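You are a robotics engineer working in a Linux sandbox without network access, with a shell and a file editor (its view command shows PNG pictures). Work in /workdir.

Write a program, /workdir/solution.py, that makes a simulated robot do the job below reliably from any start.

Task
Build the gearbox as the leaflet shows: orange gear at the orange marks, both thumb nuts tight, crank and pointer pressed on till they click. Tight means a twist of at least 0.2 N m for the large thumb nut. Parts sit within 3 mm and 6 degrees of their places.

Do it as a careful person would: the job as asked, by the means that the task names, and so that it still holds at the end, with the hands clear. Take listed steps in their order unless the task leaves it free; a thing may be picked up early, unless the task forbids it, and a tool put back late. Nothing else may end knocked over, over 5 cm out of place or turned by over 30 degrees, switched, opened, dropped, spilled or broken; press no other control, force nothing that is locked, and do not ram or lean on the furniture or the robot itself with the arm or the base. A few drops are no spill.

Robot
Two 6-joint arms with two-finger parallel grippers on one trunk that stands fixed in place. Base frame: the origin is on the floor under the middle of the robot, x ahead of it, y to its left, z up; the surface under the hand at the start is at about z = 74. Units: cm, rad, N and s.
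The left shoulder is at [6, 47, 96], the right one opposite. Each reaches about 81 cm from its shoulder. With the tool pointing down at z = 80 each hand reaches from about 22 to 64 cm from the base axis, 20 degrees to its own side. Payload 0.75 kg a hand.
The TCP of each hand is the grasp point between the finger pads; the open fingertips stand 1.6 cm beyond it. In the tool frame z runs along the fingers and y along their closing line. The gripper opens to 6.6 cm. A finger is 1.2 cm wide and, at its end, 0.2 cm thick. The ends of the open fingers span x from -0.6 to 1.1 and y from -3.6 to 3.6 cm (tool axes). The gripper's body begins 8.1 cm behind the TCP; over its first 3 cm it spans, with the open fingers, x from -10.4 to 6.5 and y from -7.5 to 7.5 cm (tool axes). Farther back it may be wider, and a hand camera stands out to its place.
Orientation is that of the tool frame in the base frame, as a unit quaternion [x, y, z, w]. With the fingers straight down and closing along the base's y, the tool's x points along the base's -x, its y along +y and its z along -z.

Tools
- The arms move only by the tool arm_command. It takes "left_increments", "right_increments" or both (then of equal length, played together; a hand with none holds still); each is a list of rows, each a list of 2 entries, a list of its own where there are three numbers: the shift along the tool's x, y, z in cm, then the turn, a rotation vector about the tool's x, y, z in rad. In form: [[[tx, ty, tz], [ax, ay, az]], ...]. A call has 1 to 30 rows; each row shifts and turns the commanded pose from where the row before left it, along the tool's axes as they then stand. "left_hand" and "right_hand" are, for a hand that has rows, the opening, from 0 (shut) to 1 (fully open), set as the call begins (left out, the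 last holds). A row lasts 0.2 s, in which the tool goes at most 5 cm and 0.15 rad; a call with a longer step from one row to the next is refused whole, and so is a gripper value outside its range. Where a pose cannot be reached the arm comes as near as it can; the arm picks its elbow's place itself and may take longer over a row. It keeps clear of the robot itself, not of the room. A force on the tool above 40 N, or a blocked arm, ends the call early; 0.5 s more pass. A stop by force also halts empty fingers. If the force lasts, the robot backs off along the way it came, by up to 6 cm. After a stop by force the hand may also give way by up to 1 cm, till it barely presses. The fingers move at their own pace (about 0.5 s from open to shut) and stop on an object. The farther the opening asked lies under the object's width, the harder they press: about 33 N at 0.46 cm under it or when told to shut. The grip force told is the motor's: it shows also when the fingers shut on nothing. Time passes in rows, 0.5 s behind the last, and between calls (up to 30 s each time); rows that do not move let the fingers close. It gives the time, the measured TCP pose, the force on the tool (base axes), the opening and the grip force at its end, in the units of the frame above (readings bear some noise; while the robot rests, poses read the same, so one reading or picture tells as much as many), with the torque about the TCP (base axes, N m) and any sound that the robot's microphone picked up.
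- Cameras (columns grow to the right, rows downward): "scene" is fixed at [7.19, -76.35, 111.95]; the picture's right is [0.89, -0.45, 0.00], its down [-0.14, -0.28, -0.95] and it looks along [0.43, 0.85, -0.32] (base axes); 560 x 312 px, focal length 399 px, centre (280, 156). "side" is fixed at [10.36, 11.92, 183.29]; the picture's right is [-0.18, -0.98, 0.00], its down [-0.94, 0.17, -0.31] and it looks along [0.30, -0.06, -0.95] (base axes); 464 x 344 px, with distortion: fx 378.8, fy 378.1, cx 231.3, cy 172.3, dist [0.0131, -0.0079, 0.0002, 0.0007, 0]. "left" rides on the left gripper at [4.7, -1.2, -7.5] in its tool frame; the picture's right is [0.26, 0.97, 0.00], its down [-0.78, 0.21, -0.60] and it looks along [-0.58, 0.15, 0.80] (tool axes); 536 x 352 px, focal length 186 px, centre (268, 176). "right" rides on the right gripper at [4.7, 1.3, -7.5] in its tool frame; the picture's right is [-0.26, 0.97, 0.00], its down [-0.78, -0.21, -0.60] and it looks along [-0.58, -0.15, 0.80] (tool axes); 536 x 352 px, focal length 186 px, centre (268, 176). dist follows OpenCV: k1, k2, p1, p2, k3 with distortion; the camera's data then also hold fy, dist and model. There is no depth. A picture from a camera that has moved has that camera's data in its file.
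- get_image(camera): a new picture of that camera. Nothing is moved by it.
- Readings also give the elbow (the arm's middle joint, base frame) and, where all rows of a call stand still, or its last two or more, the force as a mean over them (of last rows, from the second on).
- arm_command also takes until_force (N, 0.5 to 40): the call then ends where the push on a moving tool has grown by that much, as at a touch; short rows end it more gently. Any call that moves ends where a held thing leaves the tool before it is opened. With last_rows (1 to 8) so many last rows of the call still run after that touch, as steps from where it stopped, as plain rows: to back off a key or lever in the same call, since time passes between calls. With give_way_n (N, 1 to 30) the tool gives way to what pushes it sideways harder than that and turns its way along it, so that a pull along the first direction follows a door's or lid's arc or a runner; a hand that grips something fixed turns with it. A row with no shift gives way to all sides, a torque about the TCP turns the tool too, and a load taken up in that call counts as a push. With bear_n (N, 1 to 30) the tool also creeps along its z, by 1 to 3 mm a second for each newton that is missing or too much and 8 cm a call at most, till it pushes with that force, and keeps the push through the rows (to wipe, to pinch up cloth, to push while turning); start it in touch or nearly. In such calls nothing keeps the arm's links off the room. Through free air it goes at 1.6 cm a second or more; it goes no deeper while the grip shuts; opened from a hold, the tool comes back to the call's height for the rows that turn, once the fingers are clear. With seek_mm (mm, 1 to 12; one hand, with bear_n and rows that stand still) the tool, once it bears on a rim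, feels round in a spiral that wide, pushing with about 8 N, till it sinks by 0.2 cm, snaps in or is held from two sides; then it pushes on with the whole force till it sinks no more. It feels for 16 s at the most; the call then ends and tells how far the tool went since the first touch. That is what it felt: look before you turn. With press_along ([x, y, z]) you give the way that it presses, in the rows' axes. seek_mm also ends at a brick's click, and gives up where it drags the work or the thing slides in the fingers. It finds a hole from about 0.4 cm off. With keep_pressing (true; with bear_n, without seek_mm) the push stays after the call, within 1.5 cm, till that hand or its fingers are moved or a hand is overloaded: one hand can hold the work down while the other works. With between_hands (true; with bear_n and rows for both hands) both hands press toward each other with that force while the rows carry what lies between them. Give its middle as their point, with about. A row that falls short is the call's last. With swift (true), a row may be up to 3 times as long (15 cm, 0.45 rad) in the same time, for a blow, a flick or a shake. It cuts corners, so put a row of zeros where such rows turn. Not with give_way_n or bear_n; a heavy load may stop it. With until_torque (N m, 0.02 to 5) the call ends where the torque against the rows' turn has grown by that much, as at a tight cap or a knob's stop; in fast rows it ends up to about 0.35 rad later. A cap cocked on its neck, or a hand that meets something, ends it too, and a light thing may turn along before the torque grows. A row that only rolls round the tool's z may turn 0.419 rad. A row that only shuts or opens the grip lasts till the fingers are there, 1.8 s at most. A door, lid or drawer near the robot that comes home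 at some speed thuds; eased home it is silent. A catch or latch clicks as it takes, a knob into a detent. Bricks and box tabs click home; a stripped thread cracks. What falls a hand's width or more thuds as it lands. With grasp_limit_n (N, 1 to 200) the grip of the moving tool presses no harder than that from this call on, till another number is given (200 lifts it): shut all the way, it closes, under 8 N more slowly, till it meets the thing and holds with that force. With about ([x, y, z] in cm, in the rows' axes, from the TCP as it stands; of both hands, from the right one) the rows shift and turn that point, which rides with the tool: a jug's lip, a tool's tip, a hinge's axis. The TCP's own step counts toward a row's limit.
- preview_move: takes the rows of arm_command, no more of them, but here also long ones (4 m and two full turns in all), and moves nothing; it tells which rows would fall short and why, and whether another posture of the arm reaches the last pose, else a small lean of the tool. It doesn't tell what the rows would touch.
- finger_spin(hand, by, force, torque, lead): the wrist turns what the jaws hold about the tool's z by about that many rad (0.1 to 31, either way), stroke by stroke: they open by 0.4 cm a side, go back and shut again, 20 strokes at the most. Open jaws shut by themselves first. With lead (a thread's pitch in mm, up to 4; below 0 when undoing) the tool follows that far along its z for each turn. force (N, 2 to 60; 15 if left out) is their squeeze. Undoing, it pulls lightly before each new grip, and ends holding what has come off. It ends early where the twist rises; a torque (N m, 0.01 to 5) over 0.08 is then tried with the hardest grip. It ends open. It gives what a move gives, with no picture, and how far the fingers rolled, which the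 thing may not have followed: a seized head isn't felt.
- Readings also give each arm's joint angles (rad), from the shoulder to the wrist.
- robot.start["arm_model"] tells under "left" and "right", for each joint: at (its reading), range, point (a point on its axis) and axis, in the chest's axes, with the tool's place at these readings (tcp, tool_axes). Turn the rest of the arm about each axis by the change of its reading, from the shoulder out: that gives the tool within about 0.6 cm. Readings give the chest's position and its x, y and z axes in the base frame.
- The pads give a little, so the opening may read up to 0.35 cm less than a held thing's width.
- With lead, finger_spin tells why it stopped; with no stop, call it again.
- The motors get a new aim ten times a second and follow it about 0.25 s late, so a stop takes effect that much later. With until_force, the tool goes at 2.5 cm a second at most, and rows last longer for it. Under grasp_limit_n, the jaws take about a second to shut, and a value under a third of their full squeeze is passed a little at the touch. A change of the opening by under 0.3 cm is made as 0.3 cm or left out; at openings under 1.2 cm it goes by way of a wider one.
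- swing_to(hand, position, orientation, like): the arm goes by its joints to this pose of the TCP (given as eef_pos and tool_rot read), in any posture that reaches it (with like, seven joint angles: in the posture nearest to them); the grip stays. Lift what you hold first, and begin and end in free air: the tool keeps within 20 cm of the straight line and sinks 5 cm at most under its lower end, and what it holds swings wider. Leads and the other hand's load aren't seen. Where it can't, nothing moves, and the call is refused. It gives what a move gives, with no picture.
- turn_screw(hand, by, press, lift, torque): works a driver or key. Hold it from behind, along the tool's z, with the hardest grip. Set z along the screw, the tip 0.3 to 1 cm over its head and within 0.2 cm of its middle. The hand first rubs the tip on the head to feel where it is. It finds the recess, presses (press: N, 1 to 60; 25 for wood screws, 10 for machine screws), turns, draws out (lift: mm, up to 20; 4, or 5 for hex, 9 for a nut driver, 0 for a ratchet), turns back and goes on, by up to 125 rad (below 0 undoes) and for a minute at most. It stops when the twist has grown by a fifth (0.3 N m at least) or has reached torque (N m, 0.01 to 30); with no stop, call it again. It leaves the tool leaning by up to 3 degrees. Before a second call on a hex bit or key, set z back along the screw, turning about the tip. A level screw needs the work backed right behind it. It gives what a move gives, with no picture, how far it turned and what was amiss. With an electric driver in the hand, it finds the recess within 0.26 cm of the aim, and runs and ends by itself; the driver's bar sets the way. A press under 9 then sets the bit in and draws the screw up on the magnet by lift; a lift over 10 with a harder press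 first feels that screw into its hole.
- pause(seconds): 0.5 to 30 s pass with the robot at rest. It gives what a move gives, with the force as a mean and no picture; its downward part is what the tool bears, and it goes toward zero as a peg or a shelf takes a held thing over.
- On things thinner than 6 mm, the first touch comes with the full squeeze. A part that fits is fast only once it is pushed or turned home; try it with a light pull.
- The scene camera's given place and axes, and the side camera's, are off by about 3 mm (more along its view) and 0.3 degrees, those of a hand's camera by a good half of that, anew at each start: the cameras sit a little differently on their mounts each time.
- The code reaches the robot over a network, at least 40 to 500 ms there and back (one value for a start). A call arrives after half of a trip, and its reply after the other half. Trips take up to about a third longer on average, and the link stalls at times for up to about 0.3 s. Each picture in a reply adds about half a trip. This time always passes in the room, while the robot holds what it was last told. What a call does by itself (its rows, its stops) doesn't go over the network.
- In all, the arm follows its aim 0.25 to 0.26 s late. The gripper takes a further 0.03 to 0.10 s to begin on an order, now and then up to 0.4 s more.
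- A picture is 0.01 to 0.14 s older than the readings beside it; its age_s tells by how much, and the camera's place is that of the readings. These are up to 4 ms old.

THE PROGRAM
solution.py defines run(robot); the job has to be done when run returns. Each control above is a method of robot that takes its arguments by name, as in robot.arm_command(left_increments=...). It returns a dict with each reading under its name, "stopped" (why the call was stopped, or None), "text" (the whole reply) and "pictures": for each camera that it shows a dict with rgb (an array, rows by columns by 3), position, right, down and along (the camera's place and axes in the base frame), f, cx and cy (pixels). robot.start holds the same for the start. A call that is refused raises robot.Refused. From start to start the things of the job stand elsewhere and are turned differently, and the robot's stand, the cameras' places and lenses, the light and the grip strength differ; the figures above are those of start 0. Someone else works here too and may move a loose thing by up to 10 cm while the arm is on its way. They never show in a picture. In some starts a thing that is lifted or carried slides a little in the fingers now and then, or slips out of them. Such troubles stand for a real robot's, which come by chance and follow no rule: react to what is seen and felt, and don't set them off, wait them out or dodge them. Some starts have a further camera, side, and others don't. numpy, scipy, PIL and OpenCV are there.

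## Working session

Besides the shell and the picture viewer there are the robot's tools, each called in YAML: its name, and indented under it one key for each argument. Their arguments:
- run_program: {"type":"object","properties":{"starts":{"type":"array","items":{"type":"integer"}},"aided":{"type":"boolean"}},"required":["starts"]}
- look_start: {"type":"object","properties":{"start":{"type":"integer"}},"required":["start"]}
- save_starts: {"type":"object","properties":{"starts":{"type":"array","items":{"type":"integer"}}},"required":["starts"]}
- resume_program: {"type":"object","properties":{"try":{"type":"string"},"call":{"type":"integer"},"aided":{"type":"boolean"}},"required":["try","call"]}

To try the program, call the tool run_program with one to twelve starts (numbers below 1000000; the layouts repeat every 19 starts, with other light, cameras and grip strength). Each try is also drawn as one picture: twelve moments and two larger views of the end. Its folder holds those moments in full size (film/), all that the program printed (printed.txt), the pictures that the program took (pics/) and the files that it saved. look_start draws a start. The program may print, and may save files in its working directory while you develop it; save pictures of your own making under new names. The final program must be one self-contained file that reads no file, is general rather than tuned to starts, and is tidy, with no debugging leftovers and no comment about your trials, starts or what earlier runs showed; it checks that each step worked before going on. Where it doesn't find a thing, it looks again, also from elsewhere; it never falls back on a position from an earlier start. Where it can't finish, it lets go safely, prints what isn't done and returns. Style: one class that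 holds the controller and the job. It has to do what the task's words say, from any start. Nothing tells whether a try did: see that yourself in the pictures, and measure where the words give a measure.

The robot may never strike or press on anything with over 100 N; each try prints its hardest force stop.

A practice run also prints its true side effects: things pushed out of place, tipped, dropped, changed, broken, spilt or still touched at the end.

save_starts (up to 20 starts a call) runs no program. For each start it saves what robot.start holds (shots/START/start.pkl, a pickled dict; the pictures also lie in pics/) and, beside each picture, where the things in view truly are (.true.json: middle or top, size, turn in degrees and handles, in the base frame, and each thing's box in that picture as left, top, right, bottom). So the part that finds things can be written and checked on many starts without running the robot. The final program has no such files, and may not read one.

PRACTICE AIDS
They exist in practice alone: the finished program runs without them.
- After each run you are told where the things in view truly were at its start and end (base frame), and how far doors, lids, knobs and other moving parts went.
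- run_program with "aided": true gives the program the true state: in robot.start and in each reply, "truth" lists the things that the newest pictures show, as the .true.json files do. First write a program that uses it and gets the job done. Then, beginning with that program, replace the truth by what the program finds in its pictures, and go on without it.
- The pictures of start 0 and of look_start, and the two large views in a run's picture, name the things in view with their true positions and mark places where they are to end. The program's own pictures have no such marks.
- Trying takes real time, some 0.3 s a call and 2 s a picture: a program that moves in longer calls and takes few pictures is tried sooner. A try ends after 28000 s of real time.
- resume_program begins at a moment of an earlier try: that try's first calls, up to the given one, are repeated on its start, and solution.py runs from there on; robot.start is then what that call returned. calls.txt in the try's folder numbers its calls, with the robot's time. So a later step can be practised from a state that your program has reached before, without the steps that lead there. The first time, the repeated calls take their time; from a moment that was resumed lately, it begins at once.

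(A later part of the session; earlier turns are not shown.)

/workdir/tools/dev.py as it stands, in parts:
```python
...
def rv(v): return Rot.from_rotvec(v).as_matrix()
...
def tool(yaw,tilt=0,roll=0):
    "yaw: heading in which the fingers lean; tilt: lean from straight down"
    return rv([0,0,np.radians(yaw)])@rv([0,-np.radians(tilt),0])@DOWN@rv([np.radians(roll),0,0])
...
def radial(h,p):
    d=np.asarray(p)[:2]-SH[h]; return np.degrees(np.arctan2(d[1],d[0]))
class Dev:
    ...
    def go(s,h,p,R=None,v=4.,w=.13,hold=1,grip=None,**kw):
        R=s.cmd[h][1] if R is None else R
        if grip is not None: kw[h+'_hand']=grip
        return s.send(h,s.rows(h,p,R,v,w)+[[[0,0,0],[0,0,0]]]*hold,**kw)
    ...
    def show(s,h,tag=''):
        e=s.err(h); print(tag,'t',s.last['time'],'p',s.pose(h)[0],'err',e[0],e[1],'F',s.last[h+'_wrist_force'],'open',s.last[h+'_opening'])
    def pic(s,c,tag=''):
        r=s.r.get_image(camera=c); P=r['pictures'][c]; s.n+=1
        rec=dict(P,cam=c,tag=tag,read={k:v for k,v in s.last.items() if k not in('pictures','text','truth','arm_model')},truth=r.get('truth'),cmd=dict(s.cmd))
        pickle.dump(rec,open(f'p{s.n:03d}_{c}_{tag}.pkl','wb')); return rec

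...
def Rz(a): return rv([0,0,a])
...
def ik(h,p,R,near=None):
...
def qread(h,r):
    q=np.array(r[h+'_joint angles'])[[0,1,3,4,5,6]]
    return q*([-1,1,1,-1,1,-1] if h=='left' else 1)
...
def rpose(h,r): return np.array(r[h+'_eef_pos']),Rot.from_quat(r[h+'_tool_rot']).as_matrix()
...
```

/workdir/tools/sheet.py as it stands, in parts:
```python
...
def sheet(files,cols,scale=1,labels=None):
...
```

```bash
cd /workdir; cat > tools/plot.py <<'E'
import cv2,numpy as np
COL=[(255,0,0),(0,150,0),(0,0,255),(200,150,0),(200,0,200),(0,150,200),(0,0,0)]
def plot(series,w=900,h=220,title=''):
    im=np.full((h,w,3),255,np.uint8)
    X=np.concatenate([np.asarray(s[0],float) for s in series]); Y=np.concatenate([np.asarray(s[1],float) for s in series])
    x0,x1,y0,y1=X.min(),X.max()+1e-9,Y.min(),Y.max()+1e-9
    f=lambda x,y:(int(50+(x-x0)/(x1-x0)*(w-60)),int(h-15-(y-y0)/(y1-y0)*(h-30)))
    for y in np.linspace(y0,y1,5):
        cv2.line(im,f(x0,y),f(x1,y),(225,225,225)); cv2.putText(im,f'{y:.3g}',(0,f(x0,y)[1]),0,.35,(0,0,0))
    for x in np.linspace(x0,x1,6): cv2.putText(im,f'{x:.3g}',(f(x,y0)[0]-10,h-2),0,.35,(0,0,0))
    for k,s in enumerate(series):
        P=[f(x,y) for x,y in zip(s[0],s[1])]
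        if len(s)<3: cv2.polylines(im,[np.array(P)],False,COL[k%7],1,cv2.LINE_AA)
        for p in P: cv2.circle(im,p,2,COL[k%7],-1)
    cv2.putText(im,title,(60,12),0,.45,(0,0,0)); return im
E
python3 - <<'E'
import sys,glob,pickle; sys.path.insert(0,'tools')
from dev import *
from plot import *
L=pickle.load(open('runs/005_start9/log.pkl','rb')); h='left'
qc=np.array([l[2] for l in L]); qm=np.array([qread(h,l[3]) for l in L]); qi=np.array([ik(h,*rpose(h,l[3])) for l in L]); n=np.arange(len(L))
ims=[plot([(n,1000*(qc[:,j]-qc[0,j])),(n,1000*(qm[:,j]-qc[0,j])),(n,1000*(qi[:,j]-qc[0,j]))],1500,200,f'joint {j}') for j in range(6)]
cv2.imwrite('view/a.png',np.vstack(ims))
E
```

```text
(no output)
```

View /workdir/view/a.png

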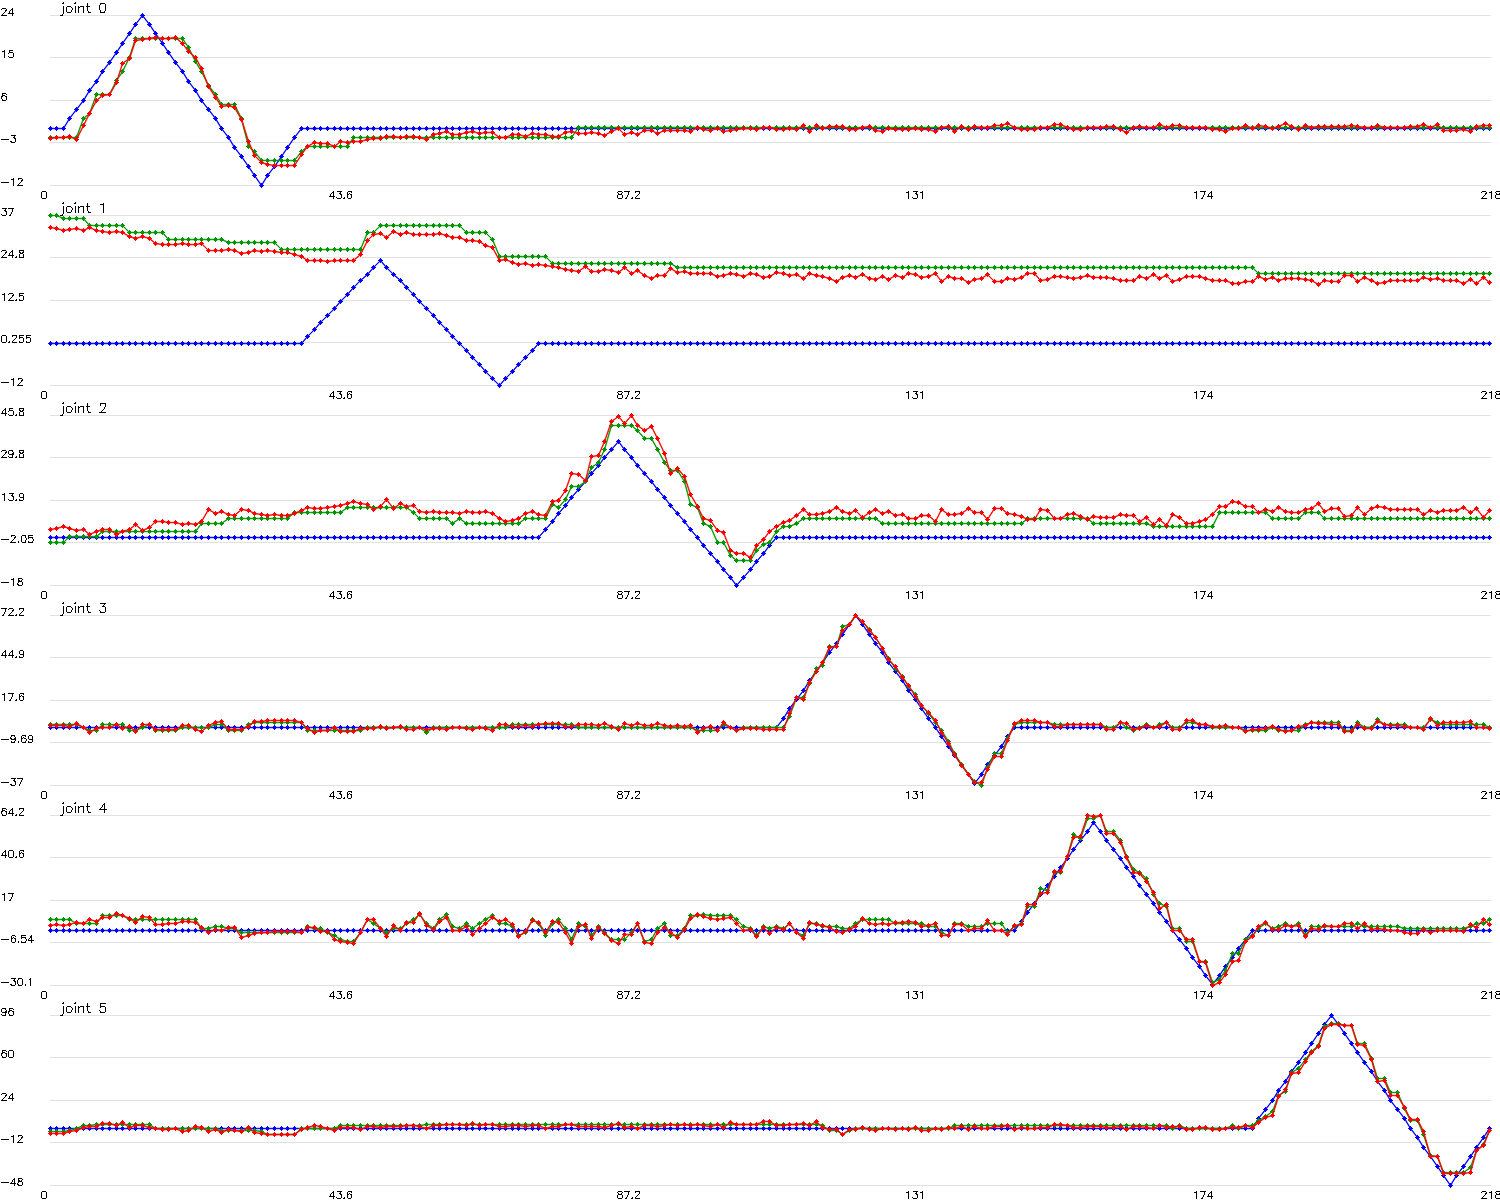

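```bash
cd /workdir; cat >> tools/dev.py <<'E'
import glob
def load(run,n):
    return pickle.load(open(glob.glob(f'/workdir/runs/{run:03d}_*/p{n:03d}_*.pkl')[0],'rb'))
def bgr(r): return cv2.cvtColor(r['rgb'] if isinstance(r,dict) else r,cv2.COLOR_RGB2BGR)
def gam(im,g): return (255*(im/255.)**g).astype(np.uint8)
E
python3 - <<'E'
import sys; sys.path.insert(0,'tools')
from dev import *; from sheet import *
ims=[gam(bgr(load(4,n))[:200,100:436][::-1,::-1].copy(),.6) for n in (2,23,25,21)]
cv2.imwrite('view/a.png',sheet(ims,2,2.9))
E
```

```text
(no output)
```

View /workdir/view/a.png

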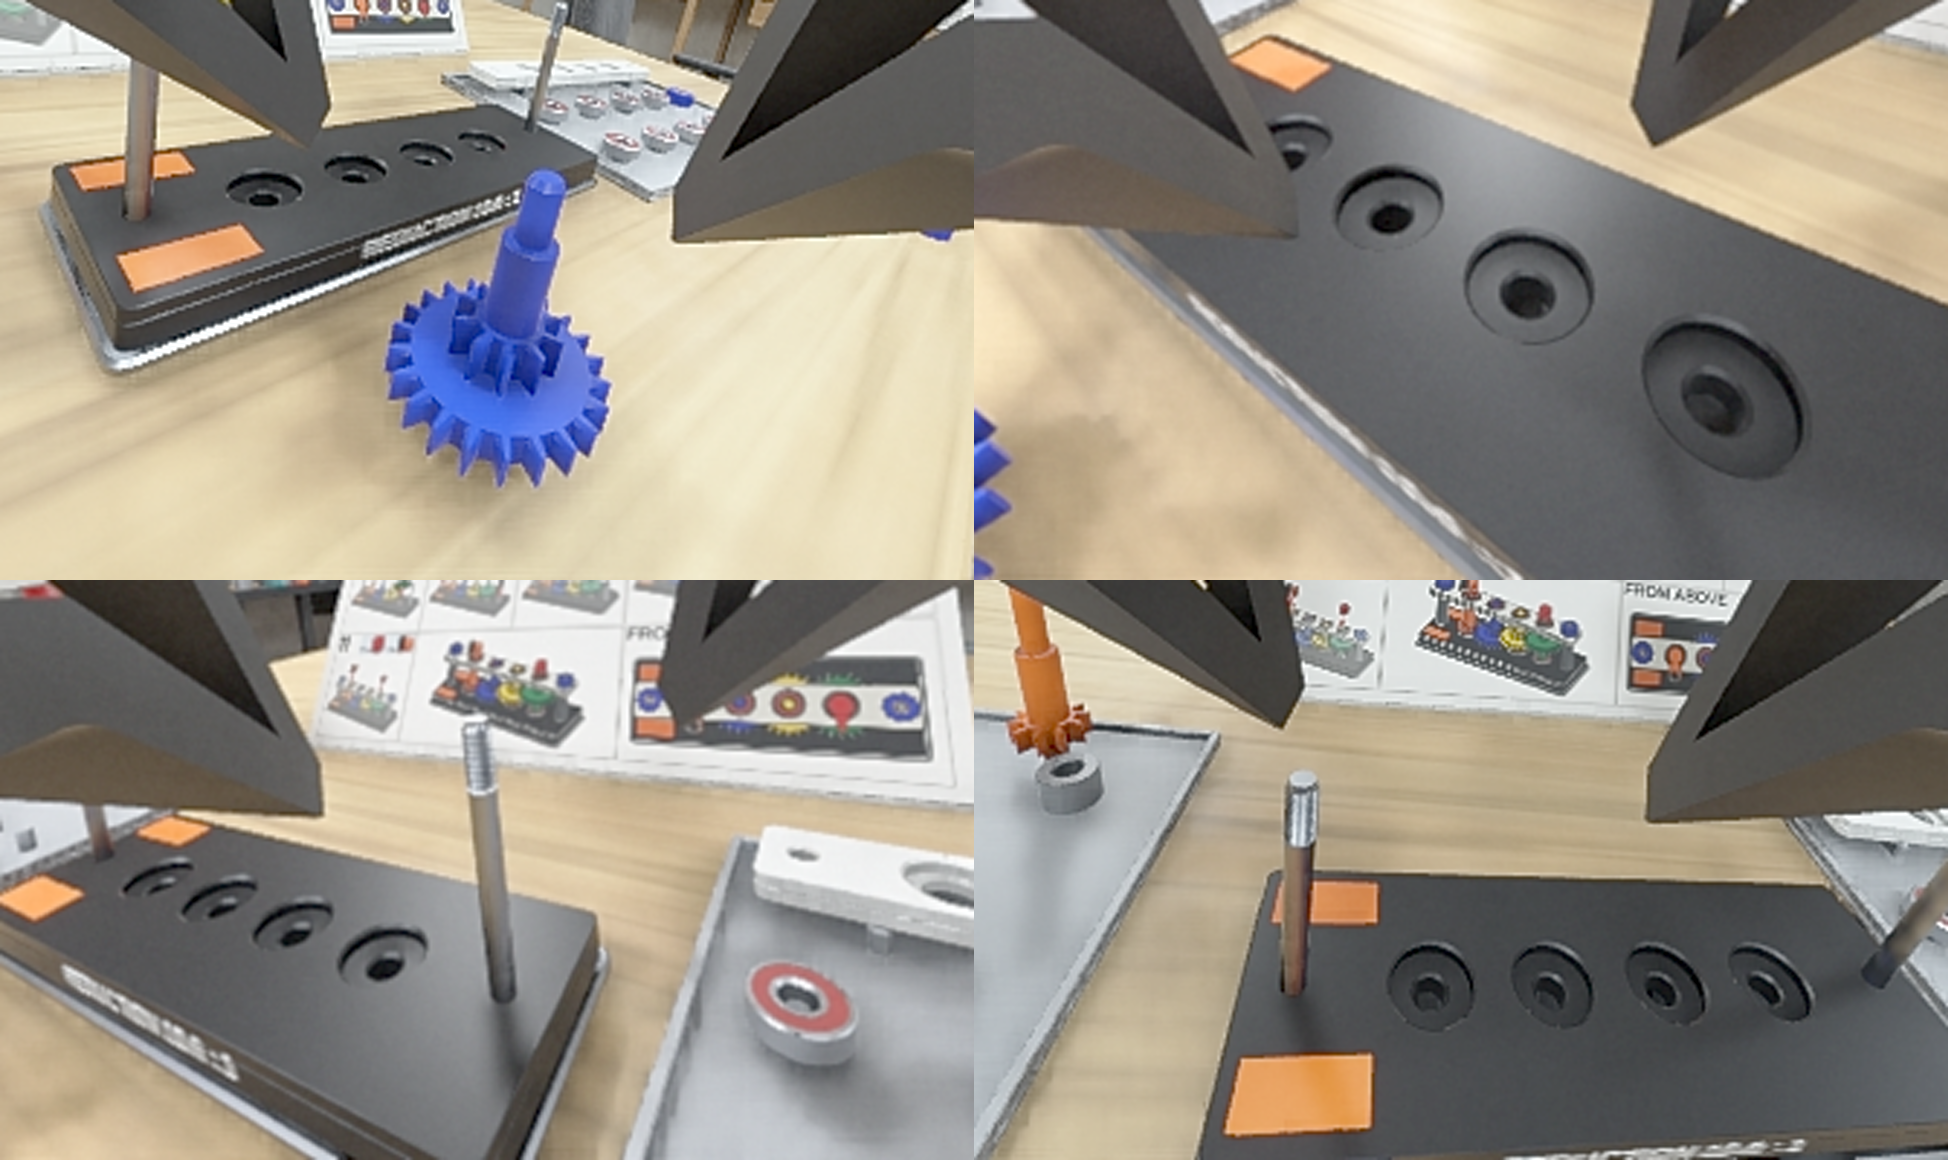

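```bash
cd /workdir; cat > solution.py <<'E'
import sys; sys.path.insert(0,'/workdir/tools')
from dev import *
def run(robot):
    t0=time.time()
    d=Dev(robot); T=robot.start['truth']; rng=np.random.default_rng(1)
    base=[t for t in T if t['name']=='gearbox base'][0]; B=np.array(base['centre']); B[2]=76
    bear=np.mean([t['centre'] for t in T if 'red' in t['name']],0)
    def views(h,t,n,tag):
        k=0
        for it in range(500):
            tt=t+[rng.uniform(-3,3),rng.uniform(-5,5),0]
            R=tool(radial(h,tt)+rng.uniform(-60,60),rng.uniform(0,35),rng.uniform(-8,8))
            p=tt-R@[rng.uniform(-3,1),0,rng.uniform(13,20)]
            q=ik(h,p,R)
            if q is None or q[2]<.6 or q[4]<.35 or p[2]<89: continue
            d.swing(h,p,R); d.last=robot.pause(seconds=.5); d.pic(h,tag); k+=1
            if k==n: break
    d.swing('right',[30,-40,103],tool(10))
    views('left',B,14,'base')
    d.swing('left',[30,40,103],tool(-10))
    views('right',B,8,'base'); views('right',bear,10,'bear')
    for hold in (0,3):
      for i in range(6):
        d.go('right',d.cmd['right'][0]+[0,0,1e-3],hold=hold); d.show('right',hold); print(d.last['right_joint angles'])
    print('real',t0,time.time())
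E
```

```text
(no output)
```

run_program:
  starts: [9,0,3,12]
  aided: true

```text
start 9: the program ran to its end; ended at 128 s after 110 calls; force stops 0; side effects: none; picture: runs/006_start9/film.png
truly, at the start (base frame, cm): gearbox base middle [45.4, -6.2, 79.0], turned -87.0 degrees; orange gear shaft middle [55.5, 16.7, 79.0], turned -62.0 degrees; blue gear shaft middle [34.4, -2.0, 77.8], turned 96.0 degrees; yellow gear shaft middle [33.2, 23.2, 77.8], turned -67.0 degrees; green gear shaft middle [42.8, 40.7, 78.6], turned -139.0 degrees; red-sealed bearing middle [49.6, -23.3, 75.3], turned -92.0 degrees; red-sealed bearing middle [49.4, -28.3, 75.3], turned -92.0 degrees; red-sealed bearing middle [49.3, -33.2, 75.3], turned -92.0 degrees; red-sealed bearing middle [49.2, -38.2, 75.3], turned -92.0 degrees; red-sealed bearing middle [43.4, -23.1, 75.3], turned -92.0 degrees; red-sealed bearing middle [43.2, -28.1, 75.3], turned -92.0 degrees; red-sealed bearing middle [43.1, -33.1, 75.3], turned -92.0 degrees; red-sealed bearing middle [43.0, -38.1, 75.3], turned -92.0 degrees; bearing bridge middle [55.6, -33.4, 75.8], turned -92.0 degrees; pillar sleeve middle [51.2, 28.1, 76.9], turned -70.0 degrees; pillar sleeve middle [51.6, 42.2, 76.5], turned -120.0 degrees
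truly, at the end (base frame, cm): gearbox base middle [45.4, -6.2, 79.0], turned -87.0 degrees; orange gear shaft middle [55.5, 16.7, 79.0], turned -62.0 degrees; blue gear shaft middle [34.4, -2.0, 77.8], turned 96.0 degrees; yellow gear shaft middle [33.2, 23.2, 77.8], turned -67.0 degrees; green gear shaft middle [42.8, 40.7, 78.6], turned -139.0 degrees; red-sealed bearing middle [49.6, -23.3, 75.3], turned -92.0 degrees; red-sealed bearing middle [49.4, -28.3, 75.3], turned -92.0 degrees; red-sealed bearing middle [49.3, -33.2, 75.3], turned -92.0 degrees; red-sealed bearing middle [49.2, -38.2, 75.3], turned -92.0 degrees; red-sealed bearing middle [43.4, -23.1, 75.3], turned -92.0 degrees; red-sealed bearing middle [43.2, -28.1, 75.3], turned -92.0 degrees; red-sealed bearing middle [43.1, -33.1, 75.3], turned -92.0 degrees; red-sealed bearing middle [43.0, -38.1, 75.3], turned -92.0 degrees; bearing bridge middle [55.6, -33.4, 75.8], turned -92.0 degrees; pillar sleeve middle [51.2, 28.1, 76.9], turned -70.0 degrees; pillar sleeve middle [51.6, 42.2, 76.5], turned -120.0 degrees
0 t 113.7 p [ 41.4  -25.8   89.34] err [-0.145 -0.139 -0.361] [-0.132  0.654  0.066] F [1.2, 0.3, 0.1] open 6.6
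[0.604, 0.225, 0.0, 1.869, -0.169, 0.92, 0.41]
0 t 114.7 p [ 41.39 -25.81  89.33] err [-0.155 -0.149 -0.372] [-0.132  0.654  0.066] F [-0.4, 0.3, 1.2] open 6.6
[0.604, 0.225, 0.0, 1.869, -0.169, 0.92, 0.41]
0 t 115.6 p [ 41.39 -25.82  89.31] err [-0.155 -0.159 -0.393] [-0.132  0.654  0.066] F [0.3, 0.3, 0.8] open 6.6
[0.604, 0.225, 0.0, 1.869, -0.169, 0.918, 0.41]
0 t 116.6 p [ 41.39 -25.82  89.3 ] err [-0.155 -0.159 -0.404] [-0.132  0.654  0.066] F [0.7, 0.7, 0.2] open 6.6
[0.604, 0.225, 0.0, 1.869, -0.169, 0.918, 0.41]
0 t 117.6 p [ 41.38 -25.83  89.29] err [-0.165 -0.169 -0.415] [-0.132  0.654  0.066] F [0.0, 0.1, 1.2] open 6.6
[0.604, 0.225, 0.0, 1.869, -0.169, 0.918, 0.41]
0 t 118.5 p [ 41.37 -25.83  89.27] err [-0.175 -0.169 -0.436] [-0.261  0.751  0.051] F [0.6, 0.0, 1.7] open 6.6
[0.604, 0.225, 0.0, 1.871, -0.169, 0.918, 0.41]
3 t 120.1 p [ 41.36 -25.83  89.24] err [-0.185 -0.169 -0.467] [-0.261  0.751  0.051] F [0.8, -0.1, -0.2] open 6.6
[0.604, 0.225, 0.0, 1.871, -0.169, 0.918, 0.41]
3 t 121.7 p [ 41.35 -25.84  89.23] err [-0.195 -0.179 -0.478] [-0.261  0.751  0.051] F [0.2, -0.1, 1.1] open 6.6
[0.604, 0.225, 0.0, 1.871, -0.169, 0.918, 0.41]
3 t 123.2 p [ 41.34 -25.84  89.21] err [-0.205 -0.179 -0.499] [-0.261  0.751  0.051] F [0.0, -0.6, 1.4] open 6.6
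[0.606, 0.225, 0.0, 1.871, -0.169, 0.918, 0.41]
3 t 124.8 p [ 41.33 -25.85  89.2 ] err [-0.215 -0.189 -0.51 ] [-0.261  0.751  0.051] F [0.4, -0.5, 0.6] open 6.6
[0.606, 0.225, 0.0, 1.871, -0.169, 0.918, 0.41]
3 t 126.3 p [ 41.33 -25.86  89.18] err [-0.215 -0.199 -0.531] [-0.277  0.864  0.048] F [-0.1, -0.1, 0.0] open 6.6
[0.606, 0.227, 0.0, 1.871, -0.171, 0.918, 0.41]
3 t 127.9 p [ 41.33 -25.86  89.17] err [-0.215 -0.199 -0.542] [-0.277  0.864  0.048] F [-0.5, -0.1, 2.1] open 6.6
[0.606, 0.227, 0.0, 1.873, -0.171, 0.918, 0.41]
real 1798502417.8336384 1798502494.4954705

start 0: the program ran to its end; ended at 131 s after 110 calls; force stops 0; side effects: none; picture: runs/006_start0/film.png
truly, at the start (base frame, cm): gearbox base middle [43.4, 4.3, 79.0], turned -82.0 degrees; orange gear shaft middle [53.8, 17.0, 78.6], turned -172.0 degrees; blue gear shaft middle [28.2, 33.2, 77.8], turned 149.0 degrees; yellow gear shaft middle [67.5, 39.3, 77.8], turned -1.0 degrees; green gear shaft middle [47.7, 30.5, 77.4], turned -33.0 degrees; red-sealed bearing middle [45.3, -13.8, 75.3], turned -94.0 degrees; red-sealed bearing middle [44.9, -18.8, 75.3], turned -94.0 degrees; red-sealed bearing middle [44.6, -23.7, 75.3], turned -94.0 degrees; red-sealed bearing middle [44.2, -28.7, 75.3], turned -94.0 degrees; red-sealed bearing middle [39.1, -13.3, 75.3], turned -94.0 degrees; red-sealed bearing middle [38.8, -18.3, 75.3], turned -94.0 degrees; red-sealed bearing middle [38.4, -23.3, 75.3], turned -94.0 degrees; red-sealed bearing middle [38.1, -28.3, 75.3], turned -94.0 degrees; bearing bridge middle [50.9, -24.2, 75.8], turned -94.0 degrees; pillar sleeve middle [24.8, 46.7, 76.5], turned 6.0 degrees; pillar sleeve middle [48.1, 36.1, 76.9], turned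 104.0 degrees
truly, at the end (base frame, cm): gearbox base middle [43.4, 4.3, 79.0], turned -82.0 degrees; orange gear shaft middle [53.8, 17.0, 78.6], turned -172.0 degrees; blue gear shaft middle [28.2, 33.2, 77.8], turned 149.0 degrees; yellow gear shaft middle [67.5, 39.3, 77.8], turned -1.0 degrees; green gear shaft middle [47.7, 30.5, 77.4], turned -33.0 degrees; red-sealed bearing middle [45.3, -13.8, 75.3], turned -94.0 degrees; red-sealed bearing middle [44.9, -18.8, 75.3], turned -94.0 degrees; red-sealed bearing middle [44.6, -23.7, 75.3], turned -94.0 degrees; red-sealed bearing middle [44.2, -28.7, 75.3], turned -94.0 degrees; red-sealed bearing middle [39.1, -13.3, 75.3], turned -94.0 degrees; red-sealed bearing middle [38.8, -18.3, 75.3], turned -94.0 degrees; red-sealed bearing middle [38.4, -23.3, 75.3], turned -94.0 degrees; red-sealed bearing middle [38.1, -28.3, 75.3], turned -94.0 degrees; bearing bridge middle [50.9, -24.2, 75.8], turned -94.0 degrees; pillar sleeve middle [24.8, 46.7, 76.5], turned 6.0 degrees; pillar sleeve middle [48.1, 36.1, 76.9], turned 104.0 degrees
0 t 117.0 p [ 39.01 -22.45  90.14] err [-0.091 -0.311 -1.045] [-1.275  1.533  0.067] F [2.2, 1.3, -0.8] open 6.6
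[0.653, 0.162, 0.0, 1.934, -0.037, 0.822, 0.04]
0 t 118.0 p [ 39.   -22.45  90.14] err [-0.101 -0.311 -1.046] [-1.275  1.533  0.067] F [2.7, 1.4, 0.1] open 6.6
[0.653, 0.162, 0.0, 1.934, -0.037, 0.82, 0.04]
0 t 119.0 p [ 38.99 -22.45  90.13] err [-0.111 -0.311 -1.057] [-1.275  1.533  0.067] F [2.1, 1.6, -0.1] open 6.6
[0.653, 0.162, 0.0, 1.934, -0.037, 0.82, 0.04]
0 t 119.9 p [ 38.98 -22.45  90.13] err [-0.121 -0.311 -1.058] [-1.275  1.533  0.067] F [0.7, 0.7, -0.4] open 6.6
[0.653, 0.162, 0.0, 1.934, -0.037, 0.82, 0.04]
0 t 120.9 p [ 38.97 -22.45  90.13] err [-0.131 -0.311 -1.059] [-1.275  1.533  0.067] F [3.2, 1.4, 0.1] open 6.6
[0.653, 0.162, 0.0, 1.936, -0.037, 0.82, 0.04]
0 t 121.8 p [ 38.96 -22.45  90.13] err [-0.141 -0.311 -1.06 ] [-1.275  1.533  0.067] F [1.5, 0.9, -0.6] open 6.6
[0.653, 0.162, 0.0, 1.936, -0.037, 0.82, 0.04]
3 t 123.4 p [ 38.94 -22.47  90.12] err [-0.161 -0.331 -1.071] [-1.275  1.533  0.067] F [1.1, 0.7, -1.2] open 6.6
[0.653, 0.161, 0.0, 1.936, -0.037, 0.82, 0.04]
3 t 125.0 p [ 38.93 -22.47  90.12] err [-0.171 -0.331 -1.072] [-1.275  1.533  0.067] F [2.1, 1.1, -0.1] open 6.6
[0.653, 0.161, 0.0, 1.936, -0.037, 0.82, 0.04]
3 t 126.5 p [ 38.92 -22.47  90.12] err [-0.181 -0.331 -1.073] [-1.275  1.533  0.067] F [2.6, 0.7, -0.1] open 6.6
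[0.653, 0.161, 0.0, 1.936, -0.037, 0.82, 0.04]
3 t 128.1 p [ 38.91 -22.46  90.12] err [-0.191 -0.321 -1.074] [-1.275  1.533  0.067] F [2.5, 0.9, 0.1] open 6.6
[0.653, 0.161, 0.0, 1.937, -0.037, 0.82, 0.04]
3 t 129.7 p [ 38.9  -22.46  90.13] err [-0.201 -0.321 -1.065] [-1.181  1.564  0.189] F [1.4, 0.9, 0.3] open 6.6
[0.653, 0.161, 0.0, 1.937, -0.037, 0.82, 0.04]
3 t 131.3 p [ 38.89 -22.46  90.13] err [-0.211 -0.321 -1.066] [-1.181  1.564  0.189] F [1.2, 1.1, -0.7] open 6.6
[0.654, 0.159, 0.0, 1.937, -0.037, 0.82, 0.04]
real 1798502418.0063422 1798502497.8604429

start 3: the program ran to its end; ended at 114 s after 110 calls; force stops 0; side effects: none; picture: runs/006_start3/film.png
truly, at the start (base frame, cm): gearbox base middle [48.7, 4.9, 79.0], turned -109.0 degrees; orange gear shaft middle [37.9, 38.6, 78.6], turned 120.0 degrees; blue gear shaft middle [62.2, 35.8, 77.8], turned -36.0 degrees; yellow gear shaft middle [33.2, 26.2, 77.8], turned -35.0 degrees; green gear shaft middle [54.3, 54.8, 78.6], turned 179.0 degrees; red-sealed bearing middle [50.0, -13.6, 75.3], turned -90.0 degrees; red-sealed bearing middle [50.0, -18.6, 75.3], turned -90.0 degrees; red-sealed bearing middle [49.9, -23.6, 75.3], turned -90.0 degrees; red-sealed bearing middle [49.9, -28.6, 75.3], turned -90.0 degrees; red-sealed bearing middle [43.8, -13.5, 75.3], turned -90.0 degrees; red-sealed bearing middle [43.8, -18.5, 75.3], turned -90.0 degrees; red-sealed bearing middle [43.7, -23.5, 75.3], turned -90.0 degrees; red-sealed bearing middle [43.7, -28.5, 75.3], turned -90.0 degrees; bearing bridge middle [56.2, -23.6, 75.8], turned -90.0 degrees; pillar sleeve middle [46.3, 42.6, 76.9], turned 174.0 degrees; pillar sleeve middle [50.5, 43.1, 76.9], turned 75.0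 degrees
truly, at the end (base frame, cm): gearbox base middle [48.7, 4.9, 79.0], turned -109.0 degrees; orange gear shaft middle [37.9, 38.6, 78.6], turned 120.0 degrees; blue gear shaft middle [62.2, 35.8, 77.8], turned -36.0 degrees; yellow gear shaft middle [33.2, 26.2, 77.8], turned -35.0 degrees; green gear shaft middle [54.3, 54.8, 78.6], turned 179.0 degrees; red-sealed bearing middle [50.0, -13.6, 75.3], turned -90.0 degrees; red-sealed bearing middle [50.0, -18.6, 75.3], turned -90.0 degrees; red-sealed bearing middle [49.9, -23.6, 75.3], turned -90.0 degrees; red-sealed bearing middle [49.9, -28.6, 75.3], turned -90.0 degrees; red-sealed bearing middle [43.8, -13.5, 75.3], turned -90.0 degrees; red-sealed bearing middle [43.8, -18.5, 75.3], turned -90.0 degrees; red-sealed bearing middle [43.7, -23.5, 75.3], turned -90.0 degrees; red-sealed bearing middle [43.7, -28.5, 75.3], turned -90.0 degrees; bearing bridge middle [56.2, -23.6, 75.8], turned -90.0 degrees; pillar sleeve middle [46.3, 42.6, 76.9], turned 174.0 degrees; pillar sleeve middle [50.5, 43.1, 76.9], turned 75.0 degrees
0 t 100.7 p [ 38.57 -19.98  90.52] err [-0.054 -0.287 -1.125] [-1.233  1.239 -0.297] F [1.4, 2.4, -1.1] open 6.59
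[0.899, 0.201, 0.0, 1.941, -0.609, 0.855, 1.649]
0 t 101.5 p [ 38.56 -19.99  90.52] err [-0.064 -0.297 -1.126] [-1.233  1.239 -0.297] F [0.8, 1.4, 0.1] open 6.59
[0.899, 0.201, 0.0, 1.941, -0.609, 0.855, 1.649]
0 t 102.4 p [ 38.55 -19.99  90.52] err [-0.074 -0.297 -1.127] [-1.233  1.239 -0.297] F [2.2, 2.4, -0.9] open 6.59
[0.899, 0.201, 0.0, 1.943, -0.609, 0.855, 1.649]
0 t 103.2 p [ 38.54 -19.99  90.52] err [-0.084 -0.297 -1.128] [-1.233  1.239 -0.297] F [2.0, 1.6, 0.0] open 6.59
[0.899, 0.201, 0.0, 1.943, -0.609, 0.855, 1.651]
0 t 104.1 p [ 38.53 -19.99  90.52] err [-0.094 -0.297 -1.129] [-1.233  1.239 -0.297] F [2.8, 2.8, -0.6] open 6.59
[0.899, 0.199, 0.0, 1.943, -0.609, 0.855, 1.651]
0 t 104.9 p [ 38.51 -20.02  90.53] err [-0.114 -0.327 -1.12 ] [-1.233  1.239 -0.297] F [1.6, 3.1, -0.1] open 6.59
[0.899, 0.199, 0.0, 1.943, -0.609, 0.855, 1.651]
3 t 106.4 p [ 38.5  -20.02  90.54] err [-0.124 -0.327 -1.111] [-1.125  1.218 -0.268] F [1.8, 1.4, -0.5] open 6.59
[0.899, 0.199, 0.0, 1.943, -0.609, 0.855, 1.651]
3 t 107.8 p [ 38.49 -20.02  90.54] err [-0.134 -0.327 -1.112] [-1.046  1.196 -0.129] F [1.9, 1.6, -0.9] open 6.59
[0.899, 0.199, 0.0, 1.944, -0.609, 0.855, 1.651]
3 t 109.3 p [ 38.48 -20.02  90.55] err [-0.144 -0.327 -1.103] [-1.046  1.196 -0.129] F [1.3, 1.8, -0.5] open 6.59
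[0.899, 0.199, 0.0, 1.944, -0.609, 0.855, 1.651]
3 t 110.7 p [ 38.47 -20.02  90.56] err [-0.154 -0.327 -1.094] [-1.046  1.196 -0.129] F [0.9, 0.4, -0.5] open 6.59
[0.899, 0.197, 0.0, 1.944, -0.609, 0.855, 1.651]
3 t 112.1 p [ 38.47 -20.02  90.56] err [-0.154 -0.327 -1.095] [-1.046  1.196 -0.129] F [1.5, 0.7, -1.0] open 6.59
[0.899, 0.197, 0.0, 1.944, -0.609, 0.853, 1.651]
3 t 113.6 p [ 38.46 -20.02  90.57] err [-0.164 -0.327 -1.086] [-1.046  1.196 -0.129] F [1.9, 1.7, -0.4] open 6.59
[0.899, 0.197, 0.0, 1.944, -0.609, 0.853, 1.651]
real 1798502417.0882187 1798502490.482584

start 12: the program ran to its end; ended at 119 s after 110 calls; force stops 0; side effects: none; picture: runs/006_start12/film.png
truly, at the start (base frame, cm): gearbox base middle [52.0, 5.0, 79.0], turned -90.0 degrees; orange gear shaft middle [68.6, 33.4, 78.6], turned 12.0 degrees; blue gear shaft middle [62.3, 14.6, 77.8], turned 53.0 degrees; yellow gear shaft middle [54.9, 27.2, 78.2], turned 92.0 degrees; green gear shaft middle [36.5, 25.6, 78.6], turned -31.0 degrees; red-sealed bearing middle [55.3, -13.8, 75.3], turned -93.0 degrees; red-sealed bearing middle [55.1, -18.8, 75.3], turned -93.0 degrees; red-sealed bearing middle [54.8, -23.8, 75.3], turned -93.0 degrees; red-sealed bearing middle [54.5, -28.8, 75.3], turned -93.0 degrees; red-sealed bearing middle [49.2, -13.5, 75.3], turned -93.0 degrees; red-sealed bearing middle [48.9, -18.5, 75.3], turned -93.0 degrees; red-sealed bearing middle [48.6, -23.5, 75.3], turned -93.0 degrees; red-sealed bearing middle [48.3, -28.5, 75.3], turned -93.0 degrees; bearing bridge middle [61.1, -24.2, 75.8], turned -93.0 degrees; pillar sleeve middle [36.0, 10.3, 76.5], turned -104.0 degrees; pillar sleeve middle [50.9, 53.1, 76.5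], turned -132.0 degrees
truly, at the end (base frame, cm): gearbox base middle [52.0, 5.0, 79.0], turned -90.0 degrees; orange gear shaft middle [68.6, 33.4, 78.6], turned 12.0 degrees; blue gear shaft middle [62.3, 14.6, 77.8], turned 53.0 degrees; yellow gear shaft middle [54.9, 27.2, 78.2], turned 92.0 degrees; green gear shaft middle [36.5, 25.6, 78.6], turned -31.0 degrees; red-sealed bearing middle [55.3, -13.8, 75.3], turned -93.0 degrees; red-sealed bearing middle [55.1, -18.8, 75.3], turned -93.0 degrees; red-sealed bearing middle [54.8, -23.8, 75.3], turned -93.0 degrees; red-sealed bearing middle [54.5, -28.8, 75.3], turned -93.0 degrees; red-sealed bearing middle [49.2, -13.5, 75.3], turned -93.0 degrees; red-sealed bearing middle [48.9, -18.5, 75.3], turned -93.0 degrees; red-sealed bearing middle [48.6, -23.5, 75.3], turned -93.0 degrees; red-sealed bearing middle [48.3, -28.5, 75.3], turned -93.0 degrees; bearing bridge middle [61.1, -24.2, 75.8], turned -93.0 degrees; pillar sleeve middle [36.0, 10.3, 76.5], turned -104.0 degrees; pillar sleeve middle [50.9, 53.1, 76.5], turned -132.0 degrees
0 t 104.7 p [ 45.94 -17.19  91.88] err [-0.452 -0.251 -1.504] [-1.235  1.407 -0.   ] F [-0.2, -0.3, -1.8] open 6.6
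[0.761, 0.408, 0.0, 1.524, -0.36, 1.025, 0.862]
0 t 105.6 p [ 45.95 -17.18  91.9 ] err [-0.442 -0.241 -1.485] [-1.235  1.407 -0.   ] F [0.4, 0.2, -0.3] open 6.6
[0.761, 0.408, 0.0, 1.524, -0.36, 1.025, 0.862]
0 t 106.5 p [ 45.96 -17.18  91.91] err [-0.432 -0.241 -1.476] [-1.231  1.294  0.004] F [-0.8, -0.2, -0.9] open 6.6
[0.761, 0.408, 0.0, 1.524, -0.36, 1.025, 0.862]
0 t 107.5 p [ 45.98 -17.2   91.93] err [-0.412 -0.261 -1.457] [-1.231  1.294  0.004] F [0.0, 0.1, -0.7] open 6.6
[0.761, 0.408, 0.0, 1.524, -0.36, 1.025, 0.862]
0 t 108.4 p [ 45.99 -17.2   91.94] err [-0.402 -0.261 -1.448] [-1.231  1.294  0.004] F [-0.1, 0.3, 0.4] open 6.6
[0.761, 0.408, 0.0, 1.524, -0.36, 1.025, 0.862]
0 t 109.3 p [ 46.   -17.19  91.95] err [-0.392 -0.251 -1.439] [-1.1    1.406 -0.091] F [-1.0, 0.0, 0.3] open 6.6
[0.761, 0.408, 0.0, 1.524, -0.36, 1.025, 0.862]
3 t 110.8 p [ 46.01 -17.18  91.97] err [-0.382 -0.241 -1.42 ] [-1.1    1.406 -0.091] F [-0.2, -0.6, -0.2] open 6.6
[0.761, 0.408, 0.0, 1.522, -0.36, 1.025, 0.862]
3 t 112.5 p [ 46.02 -17.17  92.  ] err [-0.372 -0.231 -1.391] [-1.097  1.293 -0.087] F [-1.0, 0.6, -0.2] open 6.6
[0.761, 0.408, 0.0, 1.522, -0.36, 1.025, 0.862]
3 t 114.0 p [ 46.03 -17.16  92.02] err [-0.362 -0.221 -1.372] [-1.097  1.293 -0.087] F [0.8, -0.4, 0.7] open 6.6
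[0.761, 0.408, 0.0, 1.522, -0.358, 1.025, 0.862]
3 t 115.5 p [ 46.04 -17.15  92.03] err [-0.352 -0.211 -1.363] [-0.985  1.297 -0.065] F [-0.9, -0.7, -1.1] open 6.6
[0.761, 0.408, 0.0, 1.522, -0.358, 1.025, 0.862]
3 t 117.0 p [ 46.04 -17.15  92.05] err [-0.352 -0.211 -1.344] [-0.985  1.297 -0.065] F [-0.9, 0.3, 0.5] open 6.6
[0.761, 0.408, 0.0, 1.522, -0.358, 1.025, 0.862]
3 t 118.5 p [ 46.06 -17.16  92.05] err [-0.332 -0.221 -1.345] [-0.985  1.297 -0.065] F [-0.7, -0.3, -1.3] open 6.6
[0.761, 0.408, 0.0, 1.522, -0.358, 1.025, 0.862]
real 1798502417.686725 1798502490.175629
```

```bash
cd /workdir; tail -qn1 runs/00[6-9]*/printed.txt
```

```text
real 1798502418.0063422 1798502497.8604429
real 1798502417.686725 1798502490.175629
real 1798502417.0882187 1798502490.482584
real 1798502417.8336384 1798502494.4954705
```

```bash
cd /workdir; python3 - <<'E'
import sys; sys.path.insert(0,'tools')
from dev import *
from scipy.optimize import least_squares
off={2:(0,0),23:(974,0),25:(0,580),21:(974,580)}
obs={2:{'n_oi':(116,257),'n_ii':(241,224),'n_io':(265,251),'n_oo':(134,292),'f_oo':(69,168),'f_io':(183,152),'f_ii':(194,170),'f_oi':(76,192),'sl':(137,213),'p0':(265,188),'p1':(356,168),'p2':(426,153),'p3':(481,142),'sr':(533,126),'tr':(560,5)},
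23:{'f_oo':(1269,38),'f_io':(1333,64),'f_ii':(1294,92),'p1':(1390,207),'p2':(1529,286),'p3':(1723,392)},
25:{'p0':(158,878),'p1':(219,898),'p2':(294,923),'p3':(383,955),'sr':(503,995),'tr':(475,727),'sl':(103,854),'f_oo':(170,818),'f_io':(211,827),'f_ii':(179,847),'f_oi':(137,837),'n_ii':(41,877),'n_io':(83,893)},
21:{'sl':(1294,987),'tl':(1302,778),'p0':(1432,986),'p1':(1552,985),'p2':(1665,984),'p3':(1772,982),'sr':(1877,975),'n_oi':(1240,1059),'n_ii':(1372,1053),'n_io':(1373,1128),'n_oo':(1225,1134),'f_io':(1378,882),'f_ii':(1378,923),'f_oi':(1272,922)}}
recs={n:load(4,n) for n in obs}
Rb=Rz(np.radians(-87)); tb=np.array([45.4,-6.2,74])
def pt(k,g):
    top,s,ao,ai,bi,bo=g
    if k[0]=='p': return [-6+4*int(k[1]),0,top]
    if k[0] in 'st': return [s*(1 if k[1]=='r' else -1),0,top if k[0]=='s' else 9.9]
    return [-(ao if k[2]=='o' else ai),(bo if k[3]=='o' else bi)*(1 if k[0]=='f' else -1),top]
def res(x):
    o=[]
    for i,n in enumerate(obs):
        r=recs[n]; C=np.array([r['right'],r['down'],r['along']]).T; d=x[6+6*i:12+6*i]
        for k,(X,Y) in obs[n].items():
            u=435.5-(X-off[n][0])/2.9; v=199.5-(Y-off[n][1])/2.9
            c=(rv(d[3:])@C).T@(Rb@pt(k,x[:6])+tb-r['position']-d[:3])
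            o+=[r['f']*c[0]/c[2]+r['cx']-.5-u,r['f']*c[1]/c[2]+r['cy']-.5-v]
    return np.array(o)
s=least_squares(res,np.r_[2,10.2,11,8,2,4,np.zeros(24)]); print(s.x[:6],np.std(s.fun))
for i,n in enumerate(obs):
    d=s.x[6+6*i:12+6*i]; r=recs[n]; tcp=np.array(r['read'][r['cam']+'_eef_pos'])
    print(n,d[:3],np.degrees(d[3:]),'tcp err',d[:3]+(rv(d[3:])-np.eye(3))@(tcp-r['position']))
E
```

```text
[ 2.092 10.139 11.117  7.716  1.999  3.326] 2.3260769931331526
2 [1.198 0.212 0.018] [-1.762  4.022  3.065] tcp err [ 1.37   0.431 -0.17 ]
23 [ 2.276 -0.783  0.568] [-1.269  8.362  6.558] tcp err [ 0.905 -0.321 -0.286]
25 [-0.559 -0.632 -0.478] [-5.497 -5.305  3.971] tcp err [-0.701 -0.276 -0.199]
21 [1.398 0.368 0.006] [-2.216  3.859  3.76 ] tcp err [ 1.213  0.717 -0.462]
```

```bash
cd /workdir; cat > /tmp/ba.py <<'E'
import sys; sys.path.insert(0,'tools')
from dev import *
from scipy.optimize import least_squares
off={2:(0,0),23:(974,0),25:(0,580),21:(974,580)}
obs={2:{'n_oi':(116,257),'n_ii':(241,224),'n_io':(265,251),'n_oo':(134,292),'f_oo':(69,168),'f_io':(183,152),'f_ii':(194,170),'f_oi':(76,192),'sl':(137,213),'p0':(265,188),'p1':(356,168),'p2':(426,153),'p3':(481,142),'sr':(533,126),'tr':(560,5)},
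23:{'f_oo':(1269,38),'f_io':(1333,64),'f_ii':(1294,92),'p0':(1290,142),'p1':(1390,207),'p2':(1529,286),'p3':(1723,392)},
25:{'p0':(158,878),'p1':(219,898),'p2':(294,923),'p3':(383,955),'sr':(503,995),'tr':(475,727),'sl':(103,854),'f_oo':(170,818),'f_io':(211,827),'f_ii':(179,847),'f_oi':(137,837),'n_ii':(41,877),'n_io':(83,893)},
21:{'sl':(1294,987),'tl':(1302,778),'p0':(1432,986),'p1':(1552,985),'p2':(1665,984),'p3':(1772,982),'sr':(1877,975),'n_oi':(1240,1059),'n_ii':(1372,1053),'n_io':(1373,1128),'n_oo':(1225,1134),'f_io':(1378,882),'f_ii':(1378,923),'f_oi':(1272,922)}}
del obs[25]['n_ii'],obs[25]['n_io']
recs={n:load(4,n) for n in obs}
Rb=Rz(np.radians(-87)); tb=np.array([45.4,-6.2,74])
def pt(k,g):
    top,s,ao,ai,bi,bo=g
    if k[0]=='p': return [-6+4*int(k[1]),0,top]
    if k[0] in 'st': return [s*(1 if k[1]=='r' else -1),0,top if k[0]=='s' else 9.9]
    return [-(ao if k[2]=='o' else ai),(bo if k[3]=='o' else bi)*(1 if k[0]=='f' else -1),top]
def res(x):
    o=[]
    for i,n in enumerate(obs):
        r=recs[n]; C=np.array([r['right'],r['down'],r['along']]).T; d=x[6+6*i:12+6*i]
        for k,(X,Y) in obs[n].items():
            u=435.5-(X-off[n][0])/2.9; v=199.5-(Y-off[n][1])/2.9
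            c=(rv(d[3:])@C).T@(Rb@pt(k,x[:6])+tb-r['position']-d[:3])
            o+=[r['f']*c[0]/c[2]+r['cx']-.5-u,r['f']*c[1]/c[2]+r['cy']-.5-v]
    return np.array(o)
s=least_squares(res,np.r_[2,10.2,11,8,2,4,np.zeros(24)],loss='soft_l1',f_scale=.5); print(s.x[:6],np.std(s.fun))
for i,n in enumerate(obs):
    d=s.x[6+6*i:12+6*i]; r=recs[n]; tcp=np.array(r['read'][r['cam']+'_eef_pos'])
    print(n,d[:3],np.degrees(d[3:]),'tcp err',d[:3]+(rv(d[3:])-np.eye(3))@(tcp-r['position']))
print([(n,k) for (n,k),e in zip([(n,k) for n in obs for k in obs[n]],s.fun.reshape(-1,2)) if np.abs(e).max()>1])
E
python3 /tmp/ba.py
```

```text
[ 2.158 10.203 11.227  7.749  2.007  3.663] 0.6536736631089939
2 [ 0.379  0.024 -0.006] [-1.295  2.582  4.043] tcp err [ 0.726  0.366 -0.114]
23 [ 0.918 -0.451  0.211] [-2.891  1.939  5.545] tcp err [ 0.312 -0.201 -0.192]
25 [ 0.439 -0.488  0.012] [-4.358 -1.094  3.927] tcp err [ 0.171 -0.125 -0.184]
21 [ 0.294 -0.071  0.086] [-1.173  1.174  4.717] tcp err [ 0.326  0.497 -0.047]
[(2, 'f_io'), (2, 'f_oi'), (2, 'sr'), (23, 'f_ii'), (23, 'p0'), (25, 'sl'), (25, 'f_oi'), (21, 'sl'), (21, 'p0'), (21, 'p1'), (21, 'sr'), (21, 'n_io')]
```

```bash
cd /workdir; python3 - <<'E'
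import sys; sys.path.insert(0,'tools')
from dev import *; from sheet import *
ims=[]
for n in (36,38,41,43):
    im=cv2.resize(gam(bgr(load(4,n)),.55),None,fx=1.8,fy=1.8,interpolation=cv2.INTER_CUBIC)
    for u in range(0,536,50): cv2.line(im,(int(u*1.8),0),(int(u*1.8),8),(0,0,255)); cv2.putText(im,str(u),(int(u*1.8),20),0,.4,(0,0,255))
    for v in range(0,352,50): cv2.line(im,(0,int(v*1.8)),(8,int(v*1.8)),(0,0,255)); cv2.putText(im,str(v),(10,int(v*1.8)),0,.4,(0,0,255))
    ims.append(im)
cv2.imwrite('view/a.png',sheet(ims,2,1))
E
```

```text
(no output)
```

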